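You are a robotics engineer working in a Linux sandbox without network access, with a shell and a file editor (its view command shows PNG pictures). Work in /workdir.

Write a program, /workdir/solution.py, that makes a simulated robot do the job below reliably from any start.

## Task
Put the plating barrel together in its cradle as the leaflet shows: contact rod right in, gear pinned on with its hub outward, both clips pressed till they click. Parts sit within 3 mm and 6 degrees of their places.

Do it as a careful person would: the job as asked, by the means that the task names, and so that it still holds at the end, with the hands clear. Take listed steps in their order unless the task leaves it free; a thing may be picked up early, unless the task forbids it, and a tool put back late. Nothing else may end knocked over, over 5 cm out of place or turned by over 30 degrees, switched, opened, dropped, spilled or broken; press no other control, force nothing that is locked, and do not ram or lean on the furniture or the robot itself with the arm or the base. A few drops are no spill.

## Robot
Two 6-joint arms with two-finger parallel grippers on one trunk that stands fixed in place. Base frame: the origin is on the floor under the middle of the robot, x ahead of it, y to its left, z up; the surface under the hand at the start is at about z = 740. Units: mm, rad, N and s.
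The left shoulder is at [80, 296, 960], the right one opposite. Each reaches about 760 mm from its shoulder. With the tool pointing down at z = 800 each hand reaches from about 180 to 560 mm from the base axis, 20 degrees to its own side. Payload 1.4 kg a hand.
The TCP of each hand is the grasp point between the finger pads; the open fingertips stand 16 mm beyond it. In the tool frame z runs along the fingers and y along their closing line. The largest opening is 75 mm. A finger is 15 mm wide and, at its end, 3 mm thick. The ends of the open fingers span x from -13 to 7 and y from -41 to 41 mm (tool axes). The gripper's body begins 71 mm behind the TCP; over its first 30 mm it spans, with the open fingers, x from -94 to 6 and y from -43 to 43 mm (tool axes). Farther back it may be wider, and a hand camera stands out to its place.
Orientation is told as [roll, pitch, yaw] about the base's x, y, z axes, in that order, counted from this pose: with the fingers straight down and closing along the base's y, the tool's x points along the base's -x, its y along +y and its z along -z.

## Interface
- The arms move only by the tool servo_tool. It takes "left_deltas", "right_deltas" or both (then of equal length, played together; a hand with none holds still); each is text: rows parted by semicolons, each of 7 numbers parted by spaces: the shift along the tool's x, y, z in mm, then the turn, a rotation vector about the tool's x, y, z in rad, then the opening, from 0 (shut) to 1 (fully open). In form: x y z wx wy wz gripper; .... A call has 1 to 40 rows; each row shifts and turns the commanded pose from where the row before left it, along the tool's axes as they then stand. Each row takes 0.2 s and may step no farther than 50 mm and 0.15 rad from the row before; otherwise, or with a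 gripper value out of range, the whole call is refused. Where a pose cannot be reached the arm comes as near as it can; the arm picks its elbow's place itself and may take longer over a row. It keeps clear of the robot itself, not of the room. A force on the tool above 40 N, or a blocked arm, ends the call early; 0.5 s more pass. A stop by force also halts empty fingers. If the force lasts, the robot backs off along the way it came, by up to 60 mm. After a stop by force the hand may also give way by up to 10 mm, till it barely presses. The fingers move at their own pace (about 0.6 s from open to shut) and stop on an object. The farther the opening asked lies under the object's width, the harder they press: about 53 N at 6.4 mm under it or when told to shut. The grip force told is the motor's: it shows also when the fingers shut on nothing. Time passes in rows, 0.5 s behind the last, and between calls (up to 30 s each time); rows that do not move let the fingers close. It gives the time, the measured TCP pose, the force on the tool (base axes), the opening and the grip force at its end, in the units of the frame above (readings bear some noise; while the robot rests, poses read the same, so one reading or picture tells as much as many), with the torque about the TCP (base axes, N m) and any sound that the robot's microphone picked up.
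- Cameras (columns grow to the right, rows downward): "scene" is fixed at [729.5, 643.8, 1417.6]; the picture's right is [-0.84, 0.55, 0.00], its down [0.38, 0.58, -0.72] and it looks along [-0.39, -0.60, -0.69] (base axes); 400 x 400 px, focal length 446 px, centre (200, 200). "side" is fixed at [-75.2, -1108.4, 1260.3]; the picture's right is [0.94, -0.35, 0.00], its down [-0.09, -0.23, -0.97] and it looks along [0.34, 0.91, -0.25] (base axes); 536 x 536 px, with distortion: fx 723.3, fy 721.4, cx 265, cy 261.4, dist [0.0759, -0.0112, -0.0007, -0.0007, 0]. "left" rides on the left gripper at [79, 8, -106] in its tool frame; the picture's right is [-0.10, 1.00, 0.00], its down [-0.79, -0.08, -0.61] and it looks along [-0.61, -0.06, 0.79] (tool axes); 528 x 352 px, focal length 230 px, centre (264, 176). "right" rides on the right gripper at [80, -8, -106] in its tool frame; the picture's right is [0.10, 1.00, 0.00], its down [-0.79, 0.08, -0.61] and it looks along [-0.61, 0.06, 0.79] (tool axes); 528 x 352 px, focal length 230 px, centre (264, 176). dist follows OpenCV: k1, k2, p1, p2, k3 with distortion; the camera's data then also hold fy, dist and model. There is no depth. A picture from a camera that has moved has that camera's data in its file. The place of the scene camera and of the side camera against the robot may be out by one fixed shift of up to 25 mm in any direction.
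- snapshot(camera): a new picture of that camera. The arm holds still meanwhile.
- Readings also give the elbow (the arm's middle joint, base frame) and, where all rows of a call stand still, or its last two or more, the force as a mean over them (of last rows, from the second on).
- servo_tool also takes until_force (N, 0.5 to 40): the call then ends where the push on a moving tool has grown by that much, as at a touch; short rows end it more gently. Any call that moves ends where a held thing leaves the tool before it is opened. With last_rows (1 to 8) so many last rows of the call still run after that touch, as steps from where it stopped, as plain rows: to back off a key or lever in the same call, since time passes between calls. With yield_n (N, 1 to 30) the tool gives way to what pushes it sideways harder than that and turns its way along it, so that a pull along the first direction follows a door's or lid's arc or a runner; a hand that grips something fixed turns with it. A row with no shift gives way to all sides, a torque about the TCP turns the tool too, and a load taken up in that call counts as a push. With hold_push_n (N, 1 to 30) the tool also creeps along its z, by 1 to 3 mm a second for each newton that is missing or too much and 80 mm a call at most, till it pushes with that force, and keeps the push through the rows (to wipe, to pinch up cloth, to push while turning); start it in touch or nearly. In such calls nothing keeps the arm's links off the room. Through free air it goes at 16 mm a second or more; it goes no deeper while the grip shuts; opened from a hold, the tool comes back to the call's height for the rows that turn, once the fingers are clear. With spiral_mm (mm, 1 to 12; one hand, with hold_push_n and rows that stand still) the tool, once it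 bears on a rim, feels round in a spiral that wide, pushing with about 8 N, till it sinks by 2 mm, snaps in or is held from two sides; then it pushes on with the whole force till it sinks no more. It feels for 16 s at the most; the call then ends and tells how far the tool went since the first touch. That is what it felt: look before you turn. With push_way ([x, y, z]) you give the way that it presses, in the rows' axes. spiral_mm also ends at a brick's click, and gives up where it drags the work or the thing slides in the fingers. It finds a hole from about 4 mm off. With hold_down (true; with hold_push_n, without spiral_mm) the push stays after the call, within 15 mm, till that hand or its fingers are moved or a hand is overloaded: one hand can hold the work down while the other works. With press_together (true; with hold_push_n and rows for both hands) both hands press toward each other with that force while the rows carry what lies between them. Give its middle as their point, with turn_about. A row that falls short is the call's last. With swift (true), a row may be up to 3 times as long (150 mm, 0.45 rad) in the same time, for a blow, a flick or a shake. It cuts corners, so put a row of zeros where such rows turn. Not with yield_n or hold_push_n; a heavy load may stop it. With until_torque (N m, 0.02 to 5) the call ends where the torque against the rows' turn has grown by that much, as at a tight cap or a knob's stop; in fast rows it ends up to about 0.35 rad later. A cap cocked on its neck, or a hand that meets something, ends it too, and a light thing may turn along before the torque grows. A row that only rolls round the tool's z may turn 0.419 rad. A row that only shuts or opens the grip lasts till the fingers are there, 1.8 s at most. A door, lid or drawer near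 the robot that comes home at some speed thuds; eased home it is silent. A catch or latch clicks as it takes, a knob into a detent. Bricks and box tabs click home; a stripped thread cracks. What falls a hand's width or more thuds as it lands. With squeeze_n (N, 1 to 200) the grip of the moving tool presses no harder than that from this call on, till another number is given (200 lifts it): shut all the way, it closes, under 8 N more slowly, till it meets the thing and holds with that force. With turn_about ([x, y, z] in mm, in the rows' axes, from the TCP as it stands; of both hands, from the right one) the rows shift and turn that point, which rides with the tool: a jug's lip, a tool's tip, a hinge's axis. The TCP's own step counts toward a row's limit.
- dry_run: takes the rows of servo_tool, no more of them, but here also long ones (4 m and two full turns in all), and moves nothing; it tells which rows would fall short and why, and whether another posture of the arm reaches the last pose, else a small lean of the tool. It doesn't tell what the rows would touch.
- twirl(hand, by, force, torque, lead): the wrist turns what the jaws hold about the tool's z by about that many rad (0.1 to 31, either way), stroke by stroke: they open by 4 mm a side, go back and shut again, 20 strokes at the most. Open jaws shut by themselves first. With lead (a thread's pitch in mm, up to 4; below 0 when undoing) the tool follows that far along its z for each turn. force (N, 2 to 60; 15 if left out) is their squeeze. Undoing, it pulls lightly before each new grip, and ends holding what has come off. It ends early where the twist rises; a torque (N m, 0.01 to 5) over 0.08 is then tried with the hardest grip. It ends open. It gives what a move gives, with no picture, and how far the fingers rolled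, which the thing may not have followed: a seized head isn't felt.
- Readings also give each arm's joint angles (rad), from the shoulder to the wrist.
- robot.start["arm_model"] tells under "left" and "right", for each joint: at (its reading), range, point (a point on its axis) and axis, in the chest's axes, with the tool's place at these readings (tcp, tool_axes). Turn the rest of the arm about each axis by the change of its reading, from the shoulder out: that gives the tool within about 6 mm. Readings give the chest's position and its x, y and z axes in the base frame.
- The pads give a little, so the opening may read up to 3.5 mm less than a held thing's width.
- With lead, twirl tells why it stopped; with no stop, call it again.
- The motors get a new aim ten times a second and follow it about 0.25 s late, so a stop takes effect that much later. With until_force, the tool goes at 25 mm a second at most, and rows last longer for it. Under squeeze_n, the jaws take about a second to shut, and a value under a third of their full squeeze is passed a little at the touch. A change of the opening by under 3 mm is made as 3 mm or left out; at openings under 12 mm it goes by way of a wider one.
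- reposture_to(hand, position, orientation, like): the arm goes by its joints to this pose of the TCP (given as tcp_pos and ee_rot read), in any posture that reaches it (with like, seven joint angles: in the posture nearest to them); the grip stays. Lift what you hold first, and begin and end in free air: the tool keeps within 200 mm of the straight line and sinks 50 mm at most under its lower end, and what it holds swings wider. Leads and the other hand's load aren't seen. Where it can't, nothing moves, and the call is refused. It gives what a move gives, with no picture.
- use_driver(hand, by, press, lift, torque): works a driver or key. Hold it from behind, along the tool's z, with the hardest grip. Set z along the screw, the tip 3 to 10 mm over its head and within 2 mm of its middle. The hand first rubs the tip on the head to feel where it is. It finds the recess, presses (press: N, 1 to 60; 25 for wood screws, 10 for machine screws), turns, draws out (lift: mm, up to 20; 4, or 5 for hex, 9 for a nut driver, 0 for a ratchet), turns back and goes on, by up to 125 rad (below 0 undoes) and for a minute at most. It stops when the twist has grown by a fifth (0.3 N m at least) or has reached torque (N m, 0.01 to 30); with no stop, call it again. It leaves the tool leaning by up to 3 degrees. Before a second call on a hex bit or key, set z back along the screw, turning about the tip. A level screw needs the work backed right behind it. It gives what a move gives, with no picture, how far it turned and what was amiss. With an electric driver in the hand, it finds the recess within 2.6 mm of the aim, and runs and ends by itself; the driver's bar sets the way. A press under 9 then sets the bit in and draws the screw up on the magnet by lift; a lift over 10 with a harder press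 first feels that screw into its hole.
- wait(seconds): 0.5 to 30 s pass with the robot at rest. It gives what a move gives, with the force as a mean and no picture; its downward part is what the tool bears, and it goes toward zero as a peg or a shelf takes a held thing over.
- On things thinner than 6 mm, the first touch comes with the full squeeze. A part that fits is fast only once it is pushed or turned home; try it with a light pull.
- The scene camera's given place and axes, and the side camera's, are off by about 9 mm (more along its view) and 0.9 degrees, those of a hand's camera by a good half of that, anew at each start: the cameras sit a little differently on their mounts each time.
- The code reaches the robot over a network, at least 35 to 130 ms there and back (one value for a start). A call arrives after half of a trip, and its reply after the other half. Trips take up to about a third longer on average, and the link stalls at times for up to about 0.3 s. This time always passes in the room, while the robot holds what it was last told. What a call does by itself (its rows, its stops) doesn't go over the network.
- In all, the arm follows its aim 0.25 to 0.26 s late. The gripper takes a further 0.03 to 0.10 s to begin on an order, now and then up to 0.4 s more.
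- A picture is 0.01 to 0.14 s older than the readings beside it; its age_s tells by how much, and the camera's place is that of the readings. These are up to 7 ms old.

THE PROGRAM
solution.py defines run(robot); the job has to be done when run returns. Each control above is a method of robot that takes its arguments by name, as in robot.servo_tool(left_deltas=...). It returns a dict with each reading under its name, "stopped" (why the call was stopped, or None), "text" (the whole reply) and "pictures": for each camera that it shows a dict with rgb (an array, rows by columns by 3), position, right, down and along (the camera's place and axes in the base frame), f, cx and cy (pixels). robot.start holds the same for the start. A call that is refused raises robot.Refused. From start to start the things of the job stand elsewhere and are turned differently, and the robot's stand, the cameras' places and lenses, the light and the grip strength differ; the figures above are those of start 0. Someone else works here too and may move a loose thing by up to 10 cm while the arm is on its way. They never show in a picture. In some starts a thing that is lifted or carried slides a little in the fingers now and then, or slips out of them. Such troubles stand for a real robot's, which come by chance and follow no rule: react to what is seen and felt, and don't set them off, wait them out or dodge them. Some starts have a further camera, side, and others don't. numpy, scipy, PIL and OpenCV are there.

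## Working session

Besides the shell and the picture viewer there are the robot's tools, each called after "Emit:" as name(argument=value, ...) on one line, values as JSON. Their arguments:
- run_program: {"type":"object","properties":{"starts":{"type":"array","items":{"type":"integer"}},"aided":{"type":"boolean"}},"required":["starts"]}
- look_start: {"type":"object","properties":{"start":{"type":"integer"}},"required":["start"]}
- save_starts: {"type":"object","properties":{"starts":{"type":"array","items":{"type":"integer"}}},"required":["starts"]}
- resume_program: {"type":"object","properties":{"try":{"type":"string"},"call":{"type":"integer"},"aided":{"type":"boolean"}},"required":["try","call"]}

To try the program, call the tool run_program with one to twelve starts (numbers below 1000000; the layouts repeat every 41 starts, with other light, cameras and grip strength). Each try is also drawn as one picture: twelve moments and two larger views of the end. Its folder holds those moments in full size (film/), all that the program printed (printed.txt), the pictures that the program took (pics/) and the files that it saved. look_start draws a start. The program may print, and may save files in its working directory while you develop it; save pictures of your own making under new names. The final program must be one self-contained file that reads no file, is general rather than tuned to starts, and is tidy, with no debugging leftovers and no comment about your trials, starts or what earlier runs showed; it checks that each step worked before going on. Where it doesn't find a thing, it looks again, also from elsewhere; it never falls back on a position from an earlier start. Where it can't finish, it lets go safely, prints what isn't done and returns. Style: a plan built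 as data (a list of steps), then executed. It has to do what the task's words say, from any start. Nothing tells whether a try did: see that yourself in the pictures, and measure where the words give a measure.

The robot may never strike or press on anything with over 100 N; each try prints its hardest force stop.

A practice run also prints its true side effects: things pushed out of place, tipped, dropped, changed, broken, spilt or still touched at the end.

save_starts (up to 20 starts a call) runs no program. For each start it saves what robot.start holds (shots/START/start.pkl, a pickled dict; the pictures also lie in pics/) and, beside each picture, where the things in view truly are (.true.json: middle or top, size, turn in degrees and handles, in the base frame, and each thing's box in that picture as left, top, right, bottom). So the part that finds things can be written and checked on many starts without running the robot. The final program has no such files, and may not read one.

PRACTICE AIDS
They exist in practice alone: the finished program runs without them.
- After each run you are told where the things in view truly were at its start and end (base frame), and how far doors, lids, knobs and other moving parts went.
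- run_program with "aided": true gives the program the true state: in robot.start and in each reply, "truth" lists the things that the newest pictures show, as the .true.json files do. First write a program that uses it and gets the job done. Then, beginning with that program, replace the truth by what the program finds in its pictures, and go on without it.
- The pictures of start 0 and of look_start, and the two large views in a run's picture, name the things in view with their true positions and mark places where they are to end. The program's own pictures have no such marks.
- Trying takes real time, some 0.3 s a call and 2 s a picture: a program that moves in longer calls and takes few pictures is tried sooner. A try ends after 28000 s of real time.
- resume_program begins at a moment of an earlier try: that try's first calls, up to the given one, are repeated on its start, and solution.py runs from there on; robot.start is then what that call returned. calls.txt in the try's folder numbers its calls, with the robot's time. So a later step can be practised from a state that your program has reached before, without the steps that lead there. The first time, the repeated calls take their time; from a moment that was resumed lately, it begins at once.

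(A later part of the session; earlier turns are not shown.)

```bash
cd /workdir && cat src/e_motion.py src/f_sight.py
```

```text
# ---------------------------------------------------------------- moving

class Trouble(Exception):
    """A move or a step did not come off."""


def ease(n):
    """Fractions of a way, for n rows that start and end softly."""
    t = np.arange(1, n + 1) / n
    return t * t * (3 - 2 * t)


def thread(stations, fractions):
    """Postures along a way of straight pieces in joint space."""
    stations = np.array(stations)
    lengths = np.linalg.norm(np.diff(stations, axis=0) * [3, 3, 2.5, 1.5, 1.3, 1], axis=1) + 1e-9
    ends = np.r_[0, np.cumsum(lengths)]
    return np.stack([np.interp(fractions * ends[-1], ends, column) for column in stations.T], -1)


class Mover:
    """Moves the arms between the obstacles that are known."""

    def __init__(self, robot):
        self.robot = robot
        self.arms = {hand: Arm(hand, robot.start) for hand in HANDS}
        self.random = np.random.default_rng(0)
        self.things = [Thing(step.kind) for step in PLAN]
        self.fixtures = {"robot": (blocks(((-70, 175), (-440, 440), (790, 850)), ((-110, 10), (-60, 60), (790, 1700))), HERE)}
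        self.heard = ""

    def other(self, arm):
        return self.arms["right" if arm.hand == "left" else "left"]

    def obstacles(self, but=()):
        fixed = [(shape, pose, 0) for name, (shape, pose) in self.fixtures.items() if name not in but]
        return fixed + [(thing.kind.shape, thing.pose, 3 * (thing.state == "loose")) for thing in self.things
                        if thing.pose is not None and thing.state != "held" and thing not in but]

    def room(self, arm, postures, width, load=None, but=(), alone=False):
        """How far the arm stays from everything. Only the fingers and their load may come down to the table."""
        middles, radii = arm.balls(postures, width, load)
        least = clearance(middles, radii, self.obstacles(but))
        if "table" not in but:
            least = np.minimum(least, (middles[..., 2] - radii - TABLE - 20 * (radii > 6.5)).min(-1))
        if not alone:
            other = self.other(arm)
            centres, sizes = other.balls(other.posture, other.opening, other.load)
            for k in np.flatnonzero((sizes > 15) | (np.arange(len(sizes)) % 9 == 0)):
                distance = np.linalg.norm(middles - centres[k], axis=-1) - radii
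                least = np.minimum(least, distance.min(-1) - max(sizes[k], 20))
        return least

    def send(self, arm, postures, **options):
        """Command these postures, one a row."""
        for first in range(0, len(postures), 40):
            some = postures[first:first + 40]
            poses = chain(arm.base, np.vstack([arm.told, some]))[-1]
            rows = np.c_[untwist(inv(poses[:-1]) @ poses[1:]), np.full(len(some), arm.opening / 75)]
            text = ";".join(" ".join(f"{value:.6f}" for value in row) for row in rows)
            reply = self.robot.servo_tool(**{arm.hand + "_deltas": text}, **options)
            for each in self.arms.values():
                each.read(reply)
            self.heard += reply["text"]
            if reply["stopped"] or "out of reach" in reply["text"]:
                arm.told, arm.trim = arm.posture, np.zeros(6)
                raise Trouble(f"the {arm.hand} arm stopped short ({reply['stopped'] or 'out of reach'})")
            arm.told = some[-1]

    def follow(self, arm, postures, rest=2):
        told = np.vstack([arm.told, np.clip(postures + arm.trim, LOW + 0.01, HIGH - 0.01)])
        poses = chain(arm.base, told)[-1]
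        far, turn = gap(poses[:-1], poses[1:])
        pieces = np.ceil(np.maximum(far / 44, turn / 0.135) + 1e-9).astype(int)
        rows = [a + (b - a) * (k + 1) / n for a, b, n in zip(told, told[1:], pieces) for k in range(n)]
        self.send(arm, np.array(rows + rows[-1:] * rest))

    def glide(self, arm, tool, pace=10.0, rest=1):
        """Take the tool straight to a pose, by about pace mm a row."""
        start = arm.frames(arm.told - arm.trim)[-1]
        far, turn = gap(start, tool)
        way = start @ twist(np.outer(ease(2 + int(max(far, turn * 250) / pace)), untwist(inv(start) @ tool)))
        postures, reach = arm.reach(way)
        if reach.min() < 0.012:
            raise Trouble(f"the {arm.hand} arm cannot reach there")
        self.follow(arm, postures, rest)

    def correct(self, arm, tool, point, free=np.zeros(3)):
        """Trim the command by what the readings miss of a pose, above all at a point of the tool; gives that miss."""
        now = arm.tool()
        miss = put(tool, point) - put(now, point)
        miss -= free * (miss @ free)
        turn = untwist(inv(now) @ tool) * [0, 0, 0, 0.4, 0.4, 0.4]
        wanted = shift(0.7 * miss) @ now @ about(point, twist(turn))
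        arm.trim = np.clip(arm.trim + arm.reach(wanted)[0] - arm.posture, -0.04, 0.04)
        return np.linalg.norm(miss)

    def aim(self, arm, tool, point=np.zeros(3), within=0.8, tries=4):
        """Glide to a pose and work off the joints' lag."""
        self.glide(arm, tool)
        for _ in range(tries):
            if np.linalg.norm(put(tool, point) - put(arm.tool(), point)) < within:
                break
            self.correct(arm, tool, point)
            self.glide(arm, tool, rest=0)

    def route(self, arm, goal, margin):
        """A way to a posture that keeps the margin wherever its two ends allow."""
        def room(postures):
            return self.room(arm, postures, max(arm.opening, arm.width), arm.load)

        ends = np.array([arm.posture, goal])
        tools = arm.frames(ends)[-1]
        at_ends = np.minimum(room(ends), margin) - 2
        lifted = []
        for end, tool in zip(ends, tools):
            postures, reach = arm.reach(shift(0, 0, np.arange(0, 200, 30)) @ tool)
            lifted.append([end] + [p for p, r in zip(postures[1:], reach[1:]) if r > 0.05])
        for attempt in range(400):
            if attempt < 7:
                via = [some[min(attempt, len(some) - 1)] for some in lifted]
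            else:
                first, last = (some[self.random.integers(len(some))] for some in lifted)
                high = [p + self.random.normal(size=6) * min(0.5, 0.004 * attempt) for p in (first, last)]
                for posture, tuck in zip(high, self.random.uniform(0, min(1, attempt / 60), 2)):
                    posture[1:4] += tuck * (np.array([-0.2, 0.0, -0.8]) - posture[1:4])
                via = [first, *np.clip(high, LOW + 0.08, HIGH - 0.08), last]
            way = [ends[0], *via, goal]
            postures = thread(way, np.linspace(0, 1, 70))
            distance, turn = gap(arm.frames(postures)[-1][:, None], tools)
            allowed = (at_ends + 0.12 * np.maximum(distance, 100 * turn)).min(1).clip(max=margin)
            if (postures[:, 2] > -1.25).all() and (room(postures) >= allowed * (1 if attempt < 200 else 0.6) - 0.5).all():
                return way
        raise Trouble(f"no free way for the {arm.hand} arm")

    def travel(self, arm, goal, margin=22.0):
        way = self.route(arm, goal, margin)
        poses = chain(arm.base, thread(way, np.linspace(0, 1, 41)))[-1]
        far, turn = gap(poses[:-1], poses[1:])
        arm.trim = np.zeros(6)
        self.follow(arm, thread(way, ease(3 + int(np.maximum(far / 32, turn / 0.11).sum()))))

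    def park(self, arm):
        if np.abs(arm.posture - arm.park).max() > 0.1:
            self.travel(arm, arm.park)

    def grip(self, arm, opening, **options):
        arm.opening = float(np.clip(opening, 0, 75))
        self.send(arm, np.array([arm.told] * 2), **options)


# ---------------------------------------------------------------- looking

class Sight:
    """A picture of a hand camera, with the posture in which it was taken.

    Covers are what blocks the camera's sight: (shape, view, growth) each.
    """

    def __init__(self, arm, data):
        self.arm, self.posture, self.width = arm, arm.posture, arm.width
        self.picture = Picture(data)
        self.gripper = gripper_shape(arm.side, arm.width)
        self.drum = None

    @property
    def camera(self):
        return self.arm.frames(self.posture)[-1] @ self.arm.mount

    def covers(self, things=(), grow=1.0):
        """The hand and other things, (shape, pose) each."""
        back = inv(self.camera)
        return [(self.gripper, inv(self.arm.mount), 1.5)] + [(shape, back @ pose, grow) for shape, pose in things]

    def shows(self, points, covers):
        return self.picture.open_to(put(inv(self.camera), points), covers)

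    def distance(self, point):
        return np.linalg.norm(point - self.camera[:3, 3])

    def on_level(self, pixels, height):
        """Where the pixels' rays come down to this height."""
        camera = self.camera
        rays = self.picture.rays(pixels) @ camera[:3, :3].T
        return camera[:3, 3] + rays * ((height - camera[2, 3]) / np.minimum(rays[:, 2:], -1e-3))

    def fit(self, shape, pose, covers, prior, reach, blurs=(2.5, 1.5, 1, 0.7, 0.5)):
        """Fit a shape that may lie up to reach mm from the pose. The fit's pose is a view."""
        view = inv(self.camera) @ pose
        guesses = [view]
        if reach:
            middle = put(view, bound(np.vstack(shape.hulls))[:3])
            spread = 2.5 if reach > 8 else 1.5
            step = np.linalg.norm(middle) / self.picture.focal * spread
            across = np.arange(-np.ceil(reach / step), np.ceil(reach / step) + 1) * step
            rolls = np.linspace(-1, 1, 5) * reach / 500 if reach > 8 else [0]
            x, y, z, roll = combos(across, across, (-0.35 * reach, 0, 0.35 * reach), rolls)
            moves = shift(np.c_[x, y, 0 * x] + np.outer(z, unit(middle))) @ about(middle, spin(2, roll))
            guesses += self.picture.search(shape, view, moves, covers, spread)
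        return max((Fit(shape, self.picture, covers, guess, view, prior, blurs) for guess in guesses),
                   key=lambda fit: fit.quality * min(1, fit.amount / 100) ** 0.5)

    def paint(self, kind, view, covers):
        """The share of a part's marks that have its tint, and the share of them that is in sight."""
        marks = put(view, kind.marks)
        seen = self.picture.open_to(marks, covers)
        tinted = self.picture.at(self.picture.tinted(kind.tint, self.arm.cast), self.picture.project(marks[seen]))
        return tinted.sum() / max(1, seen.sum()), seen.mean()

    def judge(self, kind, pose, covers, reach=0):
        """Fit a part that rests near the pose; gives how sure that is, and the pose."""
        fit = self.fit(kind.shape, pose, covers, turned(sure(8, 8, 1.5, 0.015, 0.015, 0.15), pose), reach)
        paint, seen = self.paint(kind, fit.pose, covers)
        return fit.quality * min(1, 0.25 + paint) * min(1, seen / 0.7), self.camera @ fit.pose

    def leads(self, kind, covers):
        """The pixels of patches that have the kind's tint and might be a part of it."""
        rows, columns = np.nonzero(self.picture.tinted(kind.tint, self.arm.cast)[::2, ::2])
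        points = self.on_level(2.0 * np.c_[columns, rows], TABLE + put(kind.rests[0], kind.marks)[:, 2].mean())
        rays = points - self.camera[:3, 3]
        good = (np.linalg.norm(rays, axis=1) < 480) & (unit(rays)[:, 2] < -0.42)
        good[good] = self.shows(points[good], covers)
        rows, columns, points = rows[good], columns[good], points[good]
        mask = np.zeros(self.picture.size[::-1] // 2, np.uint8)
        mask[rows, columns] = 1
        labels = cv2.connectedComponents(cv2.dilate(mask, np.ones((3, 3), np.uint8)))[1][rows, columns]
        found = []
        for label in np.unique(labels):
            some = labels == label
            area = some.sum() * (2 * self.distance(points[some].mean(0)) / self.picture.focal) ** 2
            if some.sum() > 3 and 0.01 < area / kind.size ** 2 < 1.5:
                found.append(2.0 * np.c_[columns[some], rows[some]])
        return sorted(found, key=len, reverse=True)[:4]

    def explains(self, kind, pose, patch):
        """The share of a patch that a part in this pose would fill."""
        grain = self.distance(pose[:3, 3]) / self.picture.focal
        back = inv(pose) @ self.camera
        return kind.shape.hides(back[:3, 3], put(back, 2000 * self.picture.rays(patch)), 2 * grain).mean()

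    def recognise(self, kind, rest, patch, covers):
        """Try a part in every turn around a patch; gives the best judgement."""
        picture, back = self.picture, inv(self.camera)
        anchor = put(rest, kind.marks).mean(0)
        spot = self.on_level(patch.mean(0)[None], TABLE + anchor[2])[0]
        grain = self.distance(spot) / picture.focal
        step = max(kind.size / 40, 1.5 * grain)
        spread = 1.5 if step < 2 * grain else 2.5 if step < 3.5 * grain else 4
        across = np.arange(-np.ceil(0.27 * kind.size / step), np.ceil(0.27 * kind.size / step) + 1) * step
        slides = np.c_[tuple(combos(across, across, [0]))]
        moves = (slides @ back[:3, :3].T).astype(np.float32)[:, None]
        alike = ((rest @ kind.turns @ inv(rest))[:, 2, 2] > 0.999).sum()
        tinted, tries = picture.tinted(kind.tint, self.arm.cast), []
        for yaw in np.arange(0, 2 * np.pi / alike, min(0.2, 2.5 * step / kind.size)):
            pose = shift(spot) @ spin(2, yaw) @ shift(-anchor) @ rest
            points, _, normals, weights = picture.outline(kind.shape, back @ pose, covers)
            if len(points) > 10:
                paint = picture.at(tinted, picture.project(put(back @ pose, kind.marks) + moves)).mean(1)
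                likely = np.argsort(-paint)[:250]
                few = slice(None, None, 1 + len(points) // 100)
                pixels = picture.project(put(back @ pose, points[few]).astype(np.float32) + moves[likely])
                marks = picture.agreement(pixels, normals[few], weights[few], spread) * (0.25 + paint[likely])
                tries.append((marks.max(), shift(slides[likely[marks.argmax()]]) @ pose))
        tries.sort(key=lambda each: -each[0])
        judged = [self.judge(kind, pose, covers) for _, pose in tries[:8]]
        return max(((mark * min(1, self.explains(kind, pose, patch) / 0.9) ** 2, pose) for mark, pose in judged),
                   key=lambda each: each[0], default=(0, None))
```

```bash
cd /workdir && cat src/g_look.py src/h_plan.py
```

```text
class Looker(Mover):
    """Finds the drum, by it the errors of the arms and of their cameras, and then the loose parts."""

    def __init__(self, robot):
        super().__init__(robot)
        self.sights = [Sight(arm, robot.start["pictures"][hand]) for hand, arm in self.arms.items()]
        self.drum = None
        unknown = blocks(((200, 1200), (-900, 900), (TABLE, TABLE + 130)))
        unknown.solid([(x, y, z) for x, z in ((510, TABLE), (1200, TABLE), (1200, 1660)) for y in (-900, 900)])
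        self.fixtures["unknown"] = (unknown, HERE)

    def snap(self, arm):
        return Sight(arm, self.robot.snapshot(camera=arm.hand)["pictures"][arm.hand])

    def in_the_way(self, but=()):
        """The things that are known well enough to count as covers."""
        fixed = [each for name, each in self.fixtures.items() if name not in ("robot", "unknown", *but)]
        return fixed + [(thing.kind.shape, thing.pose) for thing in self.things
                        if thing.trust > 0.3 and thing.state != "held" and thing not in but]

    def vantages(self, arm, target, distances, margin, count=1500):
        """Free postures in which the hand's camera has the target clear of the fingers, and the camera's poses."""
        draw = self.random.uniform
        turns = (spin(2, draw(-np.pi, np.pi, count)) @ spin(0, self.random.normal(0, 0.35, count))
                 @ spin(1, draw(-0.9, 0.7, count)) @ DOWN @ arm.mount)
        rays = unit(np.c_[draw(-0.25, 0.25, count), draw(-0.42, -0.2, count), np.ones(count)])
        turns[:, :3, 3] = target
        cameras = turns @ shift(-rays * draw(*distances, (count, 1)))
        postures, reach = arm.reach(cameras @ inv(arm.mount))
        good = (reach > 0.12) & (postures[:, 2] > -1.1)
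        good[good] = self.room(arm, postures[good], 75, alone=True) > margin
        return postures[good], cameras[good]

    def take(self, arm):
        """Make way for this arm."""
        self.park(self.other(arm))

    def look_at(self, target, distances, steep=0.9, but=()):
        """Bring a camera to where it looks down on the target, and take a picture."""
        choices = []
        for arm in self.arms.values():
            postures, cameras = self.vantages(arm, target, distances, 24)
            down = unit(cameras[:, :3, 3] - target)[:, 2]
            merits = (self.random.normal(0, 0.04, len(down)) - np.abs(down - steep) - 0.06 * np.abs(postures - arm.posture).max(1)
                      + 0.1 * arm.side * np.tanh((target[1] - self.drum[1, 3]) / 100))
            for k in np.argsort(-merits)[:25]:
                eye = cameras[k, :3, 3]
                if not any(shape.hides(put(inv(pose), eye), put(inv(pose), target[None]))[0]
                           for shape, pose in self.in_the_way(but)):
                    choices.append((merits[k], arm, postures[k]))
                    break
        if not choices:
            return None
        _, arm, posture = max(choices, key=lambda choice: choice[0])
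        self.take(arm)
        arm.opening = 75
        self.travel(arm, posture)
        return self.snap(arm)

    # ---- the drum and the arms' errors

    def seat_camera(self, arm):
        """Where the camera sits on the hand, from the fingers in its pictures."""
        pictures = [s.picture for s in self.sights if s.arm is arm and s.width > 74]
        edges = gripper_shape(arm.side, 75)
        edges.solids = []
        nominal = inv(nominal_mount(arm.side))
        moves = shift(*combos(np.arange(-12, 12.1, 1.5), np.arange(-12, 12.1, 1.5), np.arange(-21, 22, 3)))
        guesses = [inv(arm.mount)] + pictures[-1].search(edges, nominal, moves, keep=2)
        fits = [Fit(edges, pictures, (), guess, nominal, sure(8, 8, 8, 0.008, 0.008, 0.008), (2.5, 1.5, 1, 0.7, 0.5))
                for guess in guesses]
        arm.mount = inv(max(fits, key=lambda fit: fit.quality).pose)

    def spot_drum(self, sight, places, reach):
        prior = sure(*[reach] * 3, *[reach / 600] * 3)
        fit = max((sight.fit(DRUM, place, sight.covers(), prior, reach, (4, 2.5, 1.5, 1, 0.7, 0.5)) for place in places),
                  key=lambda fit: fit.quality * min(1, fit.amount / 100))
        if fit.quality > 0.37 and fit.amount > 100:
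            sight.drum = fit
        return sight.drum

    def calibrate(self):
        """The drum's place and the arms' errors that best explain all sights of the drum."""
        groups = []
        for arm in self.arms.values():
            seen = [s for s in self.sights if s.arm is arm and s.drum]
            spread = [np.linalg.inv(s.drum.information + sure(*[9] * 3, *[0.05] * 3))
                      + np.diag(np.square([0.4] * 3 + [0.002] * 3)) for s in seen]
            groups.append((arm, np.array([s.posture for s in seen]), np.array([s.drum.pose for s in seen]), spread))

        def unpack(x):
            return shift(x[36], x[37], TABLE + 68) @ spin(2, x[38]), x[:36].reshape(2, 18) * Arm.DOUBT

        def misses(x):
            drum, errors = unpack(x)
            out = [x[:36]]
            for (arm, postures, views, spread), e in zip(groups, errors):
                if len(views):
                    miss = untwist(inv(arm.frames(postures, e)[-1] @ arm.mount @ views) @ drum)
                    out.append(np.linalg.solve(np.linalg.cholesky(spread), miss[..., None]).ravel())
            return np.concatenate(out)

        guess = np.r_[np.concatenate([arm.errors / Arm.DOUBT for arm in self.arms.values()]), self.drum[:2, 3], 0]
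        self.drum, errors = unpack(least_squares(misses, guess, loss="soft_l1", f_scale=2.5, x_scale="jac").x)
        for arm, e in zip(self.arms.values(), errors):
            arm.errors = e
        self.fixtures["drum"] = (DRUM, self.drum)

    def find_drum(self):
        middle = (490, 50, TABLE + 68)
        places = shift(*combos((-95, 0, 95), (-100, 0, 100), [0])) @ shift(middle)
        for attempt in range(6):
            arm = self.arms[HANDS[attempt % 2]]
            postures, cameras = self.vantages(arm, middle, (340, 400), 40)
            steep = unit(cameras[:, :3, 3] - middle)[:, 2]
            self.take(arm)
            self.travel(arm, postures[np.argmax(steep - 0.15 * np.abs(postures - arm.posture).max(1))], 40)
            sight = self.snap(arm)
            self.sights.append(sight)
            self.seat_camera(arm)
            if self.spot_drum(sight, places, 60):
                self.drum = sight.camera @ sight.drum.pose
                self.calibrate()
                unknown = blocks(((-300, 600), (-900, 900), (-68, 22)))
                unknown.solid([(x, y, z) for x, z in ((130, -68), (325, 200), (600, 200), (600, -68)) for y in (-330, 330)])
                self.fixtures["unknown"] = (unknown, self.drum)
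                return
        raise Trouble("the drum was not found")

    def learn_arm(self, arm, wanted=7):
        """Look at the drum in very different postures."""
        self.take(arm)
        for attempt in range(wanted + 5):
            seen = [s.posture for s in self.sights if s.arm is arm and s.drum]
            if len(seen) >= wanted:
                break
            margin = 25 if len(seen) > 2 else 45
            postures, _ = self.vantages(arm, self.drum[:3, 3], (210, 330), margin)
            novelty = np.linalg.norm((postures[:, None] - np.array(seen or [arm.posture])) * [3, 2, 2, 1, 1.5, 0.7], axis=2)
            effort = np.abs(postures - arm.posture).max(1)
            self.travel(arm, postures[np.argmax(np.minimum(novelty.min(1), 2.2) * bool(seen) - 0.35 * effort)], margin)
            self.sights.append(self.snap(arm))
            if not seen:
                self.seat_camera(arm)
            if self.spot_drum(self.sights[-1], [self.drum], 20 if len(seen) > 2 else 45):
                self.calibrate()
        if len(seen) < 4:
            raise Trouble(f"the {arm.hand} camera did not show the drum")
        self.seat_camera(arm)
        self.calibrate()
        self.learn_cast(arm)

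    def learn_cast(self, arm):
        """The chroma that this camera gives to the lit parts of the drum."""
        points, samples = put(self.drum, np.c_[tuple(combos(range(-21, 22, 7), range(-66, 67, 6), (0, 20, 45)))]), []
        for sight in self.sights:
            if sight.arm is arm and sight.drum:
                pixels = sight.picture.project(put(inv(sight.camera), points[sight.shows(points, sight.covers())]))
                light = sight.picture.at(sight.picture.rgb, pixels).max(1)
                samples.append(sight.picture.at(sight.picture.chroma, pixels)[(light > np.median(light)) & (light < 245)])
        arm.cast = np.median(np.vstack(samples), 0)

    def find_leaflet(self):
        """The leaflet is only an obstacle. Without a clear sight of it, all the room behind the drum counts as one."""
        x, y, yaw = combos(np.arange(125, 200, 4), np.arange(-130, 131, 5), np.arange(-5, 6) * DEG)
        poses, marks, total = self.drum @ shift(x, y, -68) @ spin(2, yaw), 0, 0
        for sight in self.sights:
            back = inv(sight.camera)
            points, _, normals, weights = sight.picture.outline(LEAFLET, back @ poses[len(poses) // 2],
                                                                sight.covers(self.in_the_way()))
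            if len(points) > 10:
                marks += weights.sum() * sight.picture.agreement(sight.picture.project(put(back @ poses, points)),
                                                                 normals, weights, 2.5)
                total += weights.sum()
        self.leaflet_mark = np.max(marks) / total
        self.fixtures["leaflet"] = (LEAFLET, poses[np.argmax(marks)])

    # ---- the loose parts

    def on_table(self, point):
        x, y, _ = put(inv(self.drum), point)
        return -200 < x < 400 and -560 < y < 340

    def scan(self, sight, kinds):
        """Bring the places of the loose parts of these kinds up to date from one picture."""
        for kind in kinds:
            things = [thing for thing in self.things if thing.kind is kind and thing.state == "loose"]
            covers = sight.covers(self.in_the_way(things), 2.0) if things else None
            for thing in things:
                if thing.pose is not None and sight.distance(thing.middle) < 330:
                    mark, pose = sight.judge(kind, thing.pose, covers, 5)
                    if mark > 0.36:
                        self.note(thing, sight, mark, pose)
                    elif sight.shows(put(thing.pose, kind.marks), covers).mean() > 0.8:
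                        thing.trust *= 0.4
            for patch in sight.leads(kind, covers) if things else ():
                if any(thing.sight is sight and thing.trust > 0.45 and sight.explains(kind, thing.pose, patch) > 0.6
                       for thing in things) or not self.on_table(sight.on_level(patch, TABLE + 10).mean(0)):
                    continue
                mark, pose = sight.recognise(kind, kind.rests[0], patch, covers)
                for rest in kind.rests[1:] if mark < 0.42 else ():
                    other, lying = sight.recognise(kind, rest, patch, covers)
                    if other > 1.15 * mark:
                        mark, pose = other / 1.1, lying
                if mark > 0.28:
                    near = [thing for thing in things if thing.pose is not None
                            and np.linalg.norm(thing.middle - put(pose, kind.middle)) < 0.45 * kind.size]
                    self.note(min(near or things, key=lambda thing: thing.trust), sight, mark, pose, True)

    def note(self, thing, sight, mark, pose, rival=False):
        trust = mark * min(1, 240 / sight.distance(pose[:3, 3])) ** 0.5
        if trust > thing.trust * (1 if rival or thing.sight is sight else 0.85):
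            thing.pose, thing.trust, thing.sight = pose, trust, sight
            kind = thing.kind
            if kind.holder and abs(pose[2, 3] - TABLE - kind.rests[0][2, 3]) < 3.5 and not thing.moved:
                self.fixtures[kind.name + " holder"] = (kind.holder, pose)

    def search(self, found, near=None, looks=14):
        """Look over the table, first around the place given, till found() holds."""
        spots = put(self.drum, np.c_[tuple(combos(range(-165, 300, 25), range(-480, 320, 25), [-58]))])
        centre, width = (put(self.drum, (0, -50, 0)), (170, 270)) if near is None else (near, (110, 110))
        unseen = 1 / (1 + (((spots - centre)[:, :2] / width) ** 2).sum(1)) ** 2
        unseen[clearance(spots[:, None], 0, [(*self.fixtures[name], 0) for name in ("drum", "leaflet")]) < 8] = 0
        close = np.linalg.norm(spots[:, None] - spots, axis=2) < 110
        for _ in range(looks):
            if found():
                break
            best = np.argmax((close @ unseen) * (unseen > 0.3 * unseen.max()))
            sight = self.look_at(spots[best], (220, 300), 0.95)
            if sight is None:
                unseen[close[best]] *= 0.2
                continue
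            self.scan(sight, KINDS)
            rays = spots - sight.camera[:3, 3]
            plain = (np.linalg.norm(rays, axis=1) < 380) & (unit(rays)[:, 2] < -0.6)
            unseen[plain & sight.shows(spots, sight.covers(self.in_the_way(), 6))] *= 0.12

    def survey(self):
        self.find_drum()
        for arm in self.arms.values():
            self.learn_arm(arm)
        self.find_leaflet()
        self.search(lambda: all(thing.trust > 0.33 for thing in self.things), looks=9)
        del self.fixtures["unknown"]

    def locate(self, kind):
        """A loose part of this kind, freshly seen from close by."""
        things = [thing for thing in self.things if thing.kind is kind and thing.state == "loose"]
        for attempt in range(5):
            thing = max(things, key=lambda thing: thing.trust)
            if thing.trust < 0.25:
                self.search(lambda: max(each.trust for each in things) > 0.25, None if thing.pose is None else thing.middle)
                thing = max(things, key=lambda thing: thing.trust)
                if thing.trust < 0.25:
                    break
            reach = 120 + 0.5 * kind.size
            sight = self.look_at(thing.middle, (reach, reach + 50), 0.75 if kind is BAFFLE else 0.92, things)
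            if sight:
                for each in things:
                    each.trust = min(each.trust, 0.33)
                self.scan(sight, [kind] + [other for other in KINDS if other is not kind])
                seen = [each for each in things if each.sight is sight and each.trust > 0.33]
                if seen:
                    return max(seen, key=lambda each: each.trust)
            thing.trust *= 0.7
        raise Trouble(f"the {kind.name} was not found")


# ---------------------------------------------------------------- choosing hands and grips

@dataclass(eq=False)
class Choice:
    merit: float
    arm: Arm
    grip: np.ndarray      # the tool's pose in the part's frame
    width: float
    goal: np.ndarray      # the part's pose: in the drum's frame for a seat, in the room's for the table


class Planner(Looker):
    LIFT = 42.0     # the height from which parts are approached, and to which they are lifted
    HOVER = 26.0    # the distance from the mouth to which they are carried
    SPARE = 15.0    # by so much the fingers are opened wider than a part

    def fitness(self, arm, ways, widths, but, close=()):
        """How well the arm can go through each row of tool poses; minus infinity where it cannot."""
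        postures, reach = arm.reach(ways)
        reach, merits = reach.min(1), np.full(len(ways), -np.inf)
        good = (reach > 0.07) & (np.abs(np.diff(postures, axis=1)).max((1, 2)) < 0.7) & (postures[..., 2].min(1) > -1.2)
        for width in np.unique(widths[good]):
            some = np.flatnonzero(good & (widths == width))
            some = some[self.room(arm, postures[some], width, but=but, alone=True).min(1) > 0.3]
            wide = self.room(arm, postures[some], width, but=(*but, *close), alone=True).min(1)
            merits[some] = 2 * np.minimum(reach[some], 0.3) + 0.1 * np.minimum(wide, 10)
        return merits

    def on_the_table(self, arm, thing, poses, grips):
        """The fitness of grips (by number) for taking the thing up from poses, or setting it down there."""
        tools = poses @ thing.kind.grips[grips]
        ways = shift(0, 0, np.array([0, 0.35, 1]) * self.LIFT) @ tools[:, None]
        return self.fitness(arm, ways, thing.kind.widths[grips] + self.SPARE, [thing], ["table", thing.kind.name + " holder"])

    def at_the_seat(self, arm, thing, step):
        """For each grip the best fitness for putting the part in, and the seat's turn that gives it."""
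        kind = thing.kind
        depths = np.array([step.let_go, (step.let_go + step.entry) / 2, step.entry + self.HOVER])
        seats = step.seat @ kind.turns
        usable = np.flatnonzero(kind.costs < 3.2)
        ways = self.drum @ shift(-np.outer(depths, step.way)) @ (seats[:, None] @ kind.grips[usable]).reshape(-1, 1, 4, 4)
        close = ["drum"] + [other for other in self.things if other.state == "placed"]
        merits = np.full((len(seats), len(kind.grips)), -np.inf)
        merits[:, usable] = self.fitness(arm, ways, np.tile(kind.widths[usable] + 7, len(seats)), [thing], close).reshape(len(seats), -1)
        return merits.max(0), seats[merits.argmax(0)]

    def choose(self, thing, step):
        """The best hand and grip to put the thing in; else to set it down where one will do. True for the former."""
        kind, every = thing.kind, np.arange(len(thing.kind.grips))
        options = [(arm, self.on_the_table(arm, thing, thing.pose, every) - kind.costs, *self.at_the_seat(arm, thing, step))
                   for arm in self.arms.values()]
        choices = []
        for arm, taking, placing, seats in options:
            merits = taking + placing + self.random.normal(0, 0.02, len(every))
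            k = merits.argmax()
            choices.append(Choice(merits[k], arm, kind.grips[k], kind.widths[k], seats[k]))
        direct = max(choices, key=lambda choice: choice.merit)
        if direct.merit > 0.3:
            return direct, True
        detour = self.detour(thing, options)
        if detour.merit > direct.merit + 0.8 and (thing.detours < 2 or direct.merit == -np.inf):
            return detour, False
        if direct.merit == -np.inf:
            raise Trouble(f"no hand can take the {kind.name}")
        return direct, True

    def free_places(self, thing, rest, count):
        """Poses on the table, in front of the drum or beside it, well away from other things."""
        draw = self.random.uniform
        poses = (self.drum @ shift(draw(-140, 100, count), draw(-300, 280, count), -68) @ spin(2, draw(-np.pi, np.pi, count))
                 @ shift(-put(rest, thing.kind.middle) * [1, 1, 0]) @ rest)
        balls = put(poses, thing.kind.balls[:, :3])
        inside = put(inv(self.drum), balls.reshape(-1, 3)).reshape(balls.shape)
        free = clearance(balls, 2.0, [each for each in self.obstacles([thing, "unknown"])]) > 22
        return poses[free & (inside[..., 0].min(1) > -155) & (inside[..., 1].max(1) < 295)]

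    def detour(self, thing, options):
        """A way to set the thing down elsewhere, so that it can be taken anew and put in."""
        kind, best = thing.kind, Choice(-np.inf, None, None, 0, None)

        def few(merits, rest, count):
            balls = hand_balls(30)
            lowest = (put(rest @ kind.grips, balls[:, :3])[..., 2] - balls[:, 3]).min(1)
            merits = np.where(lowest > 0.3, merits, -np.inf) + self.random.normal(0, 0.25, len(merits))
            return [k for k in np.argsort(-merits)[:count] if merits[k] > -np.inf]

        def best_for(arm, poses, grips, merits):
            pose, grip = combos(np.arange(len(poses)), np.array(grips, int))
            table = (self.on_the_table(arm, thing, poses[pose], grip) + merits[grip]).reshape(len(poses), -1)
            return table.max(1), np.array(grips)[table.argmax(1)]

        for rest in kind.rests[bool(kind.holder):]:
            poses = self.free_places(thing, rest, 260)
            again = np.full(len(poses), -np.inf)
            for arm, _, placing, _ in options:
                grips = few(placing - kind.costs, rest, 24)
                if grips and len(poses):
                    again = np.maximum(again, best_for(arm, poses, grips, placing - kind.costs)[0])
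            poses, again = poses[again > -np.inf], again[again > -np.inf]
            for arm, taking, _, _ in options:
                grips = few(taking, rest, 24)
                if grips and len(poses):
                    merits, grips = best_for(arm, poses, grips, taking)
                    merits = np.minimum(merits, again) + 0.2 * again
                    k = merits.argmax()
                    if merits[k] > best.merit:
                        best = Choice(merits[k], arm, kind.grips[grips[k]], kind.widths[grips[k]], poses[k])
        return best
```

```bash
cd /workdir && cat dev/t16.py dev/fake.py dev/rec.py dev/mk.sh dev/env.py dev/layouts.py dev/x3.py; ls runs shots | head -100
```

```text
exec(open('/workdir/dev/env.py').read())
sys.path.insert(0,'/workdir/dev');from layouts import layout
NAMES={'baffle plate':BAFFLE,'contact rod':ROD,'drive gear':GEAR,'lock pin':PIN,'barrel door':DOOR,'door clip':CLIP}
def truepose(name,t):
    k=NAMES[name];y=t['yaw']*DEG+{BAFFLE:np.pi/2,ROD:-np.pi/2,GEAR:0,PIN:np.pi/2,DOOR:np.pi/2,CLIP:np.pi/2}[k];r=k.rests[0]
    return shift(t['centre'][0],t['centre'][1],740)@spin(2,y)@shift(-put(r,k.middle)*[1,1,0])@r
class Rb: pass
def world(n,cls):
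    r=Rb();r.start=pickle.load(open(f'/workdir/shots/{n}/start.pkl','rb'));P=cls(r);D,th=layout(n);P.drum=shift(*D,808);P.fixtures['drum']=(DRUM,P.drum);del P.fixtures['unknown']
    P.fixtures['leaflet']=(LEAFLET,shift(D[0]+150,D[1]+60,740))
    th.setdefault('baffle plate',[dict(centre=D+[-120,130],yaw=-90)]);th.setdefault('contact rod',[dict(centre=D+[100,173.5],yaw=90)])
    for name,k in NAMES.items():
        for thing,t in zip([x for x in P.things if x.kind is k],th.get(name,[])):
            thing.pose=truepose(name,t);thing.trust=.5
            if k.holder: P.fixtures[k.name+' holder']=(k.holder,thing.pose)
    return P
if __name__=='__main__':
  for n in eval(sys.argv[1]):
    P=world(n,Planner);o=f'{n:2d} {P.drum[0,3]:.0f},{P.drum[1,3]:4.0f}';t0=time.time()
    for step,thing in zip(PLAN,P.things):
        for _ in range(3):
            try: c,direct=P.choose(thing,step)
            except Trouble: o+=' |FAIL';break
            T=thing.pose@c.grip;lean=np.degrees(np.arcsin(-T[2,0]));z=inv(c.grip)[2,3]
            o+=f' |{step.kind.name[0]} {c.arm.hand[0].upper()}{lean:3.0f} {c.merit:3.1f}'+('' if direct else '>')
            if direct: break
            thing.pose=c.goal;thing.detours+=1
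        thing.pose=P.drum@step.seat;thing.state='placed'
    print(o,'%.0fs'%(time.time()-t0),flush=True)
# a crude offline stand-in for the robot (kinematics + flat rendering), to catch logic errors
exec(open('/workdir/dev/env.py').read())
sys.path.insert(0,'/workdir/dev');from layouts import layout
def render(lens,cam,things,ss=2):
    W,H=lens.size*ss;u,v=np.meshgrid((np.arange(W)+.5)/ss-.5,(np.arange(H)+.5)/ss-.5)
    R=np.dstack([(u-lens.centre[0])/lens.focal,(v-lens.centre[1])/lens.focal,np.ones_like(u)]).astype(np.float32)
    Z=np.full((H,W),1e5,np.float32);I=np.full((H,W,3),170,np.float32);light=cam[:3,:3].T@unit([-.3,.5,.8])
    for hull,pose,col in things:
        P=put(inv(cam)@pose,hull)
        if P[:,2].max()<5: continue
        if P[:,2].min()<5: lo,hi=np.array([0,0]),np.array([W,H])
        else: U=(lens.project(P)+.5)*ss;lo=np.clip(U.min(0)-1,0,[W,H]).astype(int);hi=np.clip(U.max(0)+2,0,[W,H]).astype(int)
        if (hi<=lo).any(): continue
        E=faces(P).astype(np.float32);k=np.s_[lo[1]:hi[1],lo[0]:hi[0]];den=R[k]@E[:,:3].T;t=-E[:,3]/np.where(np.abs(den)<1e-9,1e-9,den)
        a=np.where(den<0,t,0);f=a.argmax(-1);a=a.max(-1);hit=(a<np.where(den>=0,t,1e5).min(-1))&(a<Z[k])&(a>1)
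        Z[k][hit]=a[hit];I[k][hit]=(np.array(col)*(0.62+0.38*E[:,:3]@light)[:,None])[f[hit]]
    I=cv2.resize((I/255)**2.2,tuple(lens.size),interpolation=cv2.INTER_AREA)
    return (255*cv2.GaussianBlur(I,(0,0),.6)**(1/2.2)+np.random.normal(0,1.5,I.shape)).clip(0,255).astype(np.uint8)
class Fake:
    class Refused(Exception): pass
    def __init__(s,n):
        s.start=pickle.load(open(f'/workdir/shots/{n}/start.pkl','rb'));g=np.random.default_rng(n);s.t=0;s.calls=0;s.pics=0
        s.D,s.th=layout(n);s.A={h:Arm(h,s.start) for h in HANDS};s.lens=Lens(s.start['pictures']['left']);s.cmd={}
        for h,a in s.A.items(): a.errors=g.normal(size=18)*Arm.DOUBT*.5;a.mount=a.mount@twist(g.normal(size=6)*[3,3,6,.005,.005,.005]);s.cmd[h]=read_pose(s.start,h)
        s.drum=shift(*s.D,808);s.setup();s.start=dict(s.start,pictures={h:s.pic(h) for h in HANDS},truth=[t for L in s.th.values() for t in L])
    def setup(s): pass
    def extra(s): return []
    def moved(s,a,opening): a.width=opening
    def pic(s,h):
        T=[(corners((-175,700),(-900,320),(-100,-68)),s.drum,(150,112,80))]+[(x,s.drum,(225,222,195) if i<2 else(80,80,85) if i<5 else(190,150,100)) for i,x in enumerate(DRUM.hulls)]
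        T+=[(corners((-21,21),(-65,65),(51,52.02)),s.drum,(90,90,75)),(np.array([(x,y,z) for x,z in((160,-68),(353,197),(353,-68)) for y in(-210,210)]),s.drum,(235,235,235))]+s.extra()
        a=s.A[h];T+=[(x,a.tool(),(95,95,100)) for x in gripper_shape(a.side,a.width).hulls];s.pics+=1
        return dict(rgb=render(s.lens,a.tool()@a.mount,T),f=229.7,cx=264,cy=176)
    def snapshot(s,camera): return dict(pictures={camera:s.pic(camera)},stopped=None,text='')
    def servo_tool(s,**kw):
        r=dict(stopped=None,text='',pictures={});s.calls+=1;s.sound=''
        for h,a in s.A.items():
            if h+'_deltas' in kw:
                rows=np.array([x.split() for x in kw[h+'_deltas'].split(';')],float);s.t+=.5+.2*len(rows)
                assert len(rows)<=40 and np.linalg.norm(rows[:,:3],axis=1).max()<=50 and np.linalg.norm(rows[:,3:6],axis=1).max()<=.15
                for row in rows:
                    s.cmd[h]=s.cmd[h]@twist(row[:6]);q,room=solve(a.base,s.cmd[h]);assert room>0,('out of reach',q)
                    b=np.array([1,5,2,11,9,10])/1000;a.posture=np.clip(a.posture,q-b,q+b);a.told=q;s.moved(a,row[6]*75)
            P=chain(a.base,a.posture)[-1]
            r.update({h+'_tcp_pos':P[:3,3].round(1),h+'_ee_rot':Rotation.from_matrix((P@DOWN)[:3,:3]).as_euler('xyz').round(3),h+'_gripper_width':a.width,h+'_force':np.zeros(3),h+'_torque':np.zeros(3)})
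        r['t']=s.t;r['text']=s.sound;return r
if __name__=='__main__':
    exec(open('/workdir/dev/rec.py').read());exec(open(sys.argv[1]).read());os.chdir('/tmp');F=Fake(int(sys.argv[2]));run(F);print([a.errors[6:12]*57 for a in F.A.values()])
# development only: records every call
import pickle as _pk,time as _tm
np.set_printoptions(suppress=True,precision=2,linewidth=200)
class Rec:
    def __init__(s,robot):
        s._r=robot;s.start=robot.start;s.Refused=robot.Refused;s.log=[];s.notes=[];s.t=0;s.truth={};s._t(robot.start)
    def _t(s,r):
        names={t['name'] for t in r.get('truth') or []}
        for n in names:
            L=[t for t in r['truth'] if t['name']==n]
            if len(L)>=len(s.truth.get(n,[])): s.truth[n]=L
    def __getattr__(s,name):
        def call(**kw):
            r=getattr(s._r,name)(**kw);s.t=r.get('t',s.t);s._t(r)
            k=dict(r)
            if name!='snapshot': k.pop('pictures',None)
            s.log.append((name,kw,k));return r
        return call
    def note(s,**kw): s.notes.append(dict(n=len(s.log),**kw))
    def save(s): _pk.dump(dict(start=s.start,log=s.log,notes=s.notes),open('log.pkl','wb'))
#!/bin/bash
# usage: mk.sh extra.py  -> dev build of solution.py
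cd /workdir; cat src/*.py dev/rec.py "$@" > solution.py; python -m py_compile solution.py
import glob,pickle,sys,time,os
for f in sorted(glob.glob('/workdir/src/*.py')): exec(compile(open(f).read(),f,'exec'))
np.set_printoptions(suppress=True,precision=2,linewidth=200)
def draw(pic,items,sc=3,crop=None,gain=1.0):
    im=cv2.resize((255*(pic.rgb[...,::-1]/255)**(1/gain)).astype(np.uint8),None,fx=sc,fy=sc,interpolation=cv2.INTER_CUBIC)
    for U,col in items:
        for u in U: cv2.circle(im,tuple(np.round(((u+.5)*sc-.5)*16).astype(int)),12,col,-1,cv2.LINE_AA,4)
    if crop is not None: im=im[int(max(0,crop[1])*sc):int(crop[3]*sc),int(max(0,crop[0])*sc):int(crop[2]*sc)]
    return im
def tile(ims,cols,path='/workdir/v/m.png',labels=None):
    H=max(i.shape[0] for i in ims);W=max(i.shape[1] for i in ims);rows=(len(ims)+cols-1)//cols
    M=np.zeros((rows*H,cols*W,3),np.uint8)
    for k,i in enumerate(ims):
        M[k//cols*H:k//cols*H+i.shape[0],k%cols*W:k%cols*W+i.shape[1]]=i
        if labels: cv2.putText(M,str(labels[k]),(k%cols*W+3,k//cols*H+14),0,0.5,(0,255,255),1)
    cv2.imwrite(path,M)
import json,glob,numpy as np
def layout(s):
    th={}
    for f in glob.glob(f'/workdir/shots/{s}/pics/*.true.json'):
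        for t in json.load(open(f))['things']:
            th.setdefault(t['name'],{})[tuple(t['centre'])]=t
    th={k:list(v.values()) for k,v in th.items()};D=None
    for n,o in(('barrel drum',(0,13)),('baffle plate',(120,-130)),('contact rod',(-100,-173))):
        if n in th: D=np.array(th[n][0]['centre'][:2])+o;break
    return D,th
if __name__=='__main__':
  for s in range(40):
    D,th=layout(s)
    if D is None: print(s,list(th));continue
    o=f'{s:2d} D {D[0]:.0f},{D[1]:4.0f} '
    for n in('barrel door','drive gear','lock pin','door clip'):
        for t in th.get(n,[]):
            c=np.array(t['centre'][:2])-D;o+=f"|{n.split()[1][0]} {c[0]:4.0f},{c[1]:4.0f},{t['yaw']:4.0f}"
    ex=[n for n in th if n not in('barrel door','drive gear','lock pin','door clip','barrel drum','baffle plate','contact rod')]
    for n in ex:
        t=th[n][0];c=np.array(t['centre'][:2])-D;o+=f"|{n[:4]} {c[0]:4.0f},{c[1]:4.0f},{t['yaw']:4.0f}"
    print(o)
def run(robot):
    R=Rec(robot);C=Mover(R);out={}
    try:
        for h,G in(('right',shift(480,-90,900)@spin(2,np.pi/2)@spin(1,-.9)@DOWN),('left',shift(480,100,920)@spin(1,-.2)@DOWN)):
            arm=C.arms[h];arm.friction*=0;arm.friction+=1e-9;q=arm.reach(G)[0]
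            C.follow(arm,thread([arm.posture,q],ease(25)),learn=False);rec=[]
            step=np.array([1,1,1,2,2,2])/1000
            if h=='right':
                for sg in [1]*10+[-1]*22+[1]*22:
                    C.send(arm,np.array([arm.told+sg*step]*2));r=R.log[-1][2]
                    rec.append(np.r_[arm.told,arm.posture,(np.array(r[h+'_joint angles'])[[0,1,3,4,5,6]]-[0,0,np.pi/2,np.pi/2,np.pi/2,0])*[1,1,1,1,-1,-1]])
            else:
                for sg in [1,1,1,-1,-1,-1,-1,-1,-1,1,1,1,1,1,1]:
                    for k in range(3):
                        C.send(arm,np.array([arm.told+sg*step*4*(k==0)]*1));r=R.log[-1][2]
                        rec.append(np.r_[arm.told,arm.posture,(np.array(r[h+'_joint angles'])[[0,1,3,4,5,6]]-[0,0,np.pi/2,np.pi/2,np.pi/2,0])*[1,1,1,1,-1,-1]])
            R.note(hand=h,rec=np.array(rec))
            C.follow(arm,thread([arm.posture,arm.home],ease(25)),learn=False)
    finally: R.save()
runs:
003_start10
004_start3
005_start3
006_start3
007_start0
007_start22
008_start0
008_start22
009_start34
009_start35
009_start8
009_start9
010_start35
010_start8
010_start9
011_start8
011_start9

shots:
0
1
10
11
12
13
14
15
16
17
18
19
2
20
21
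22
23
24
25
26
27
28
29
3
30
31
32
33
34
35
36
37
38
39
4
5
6
7
8
9
```

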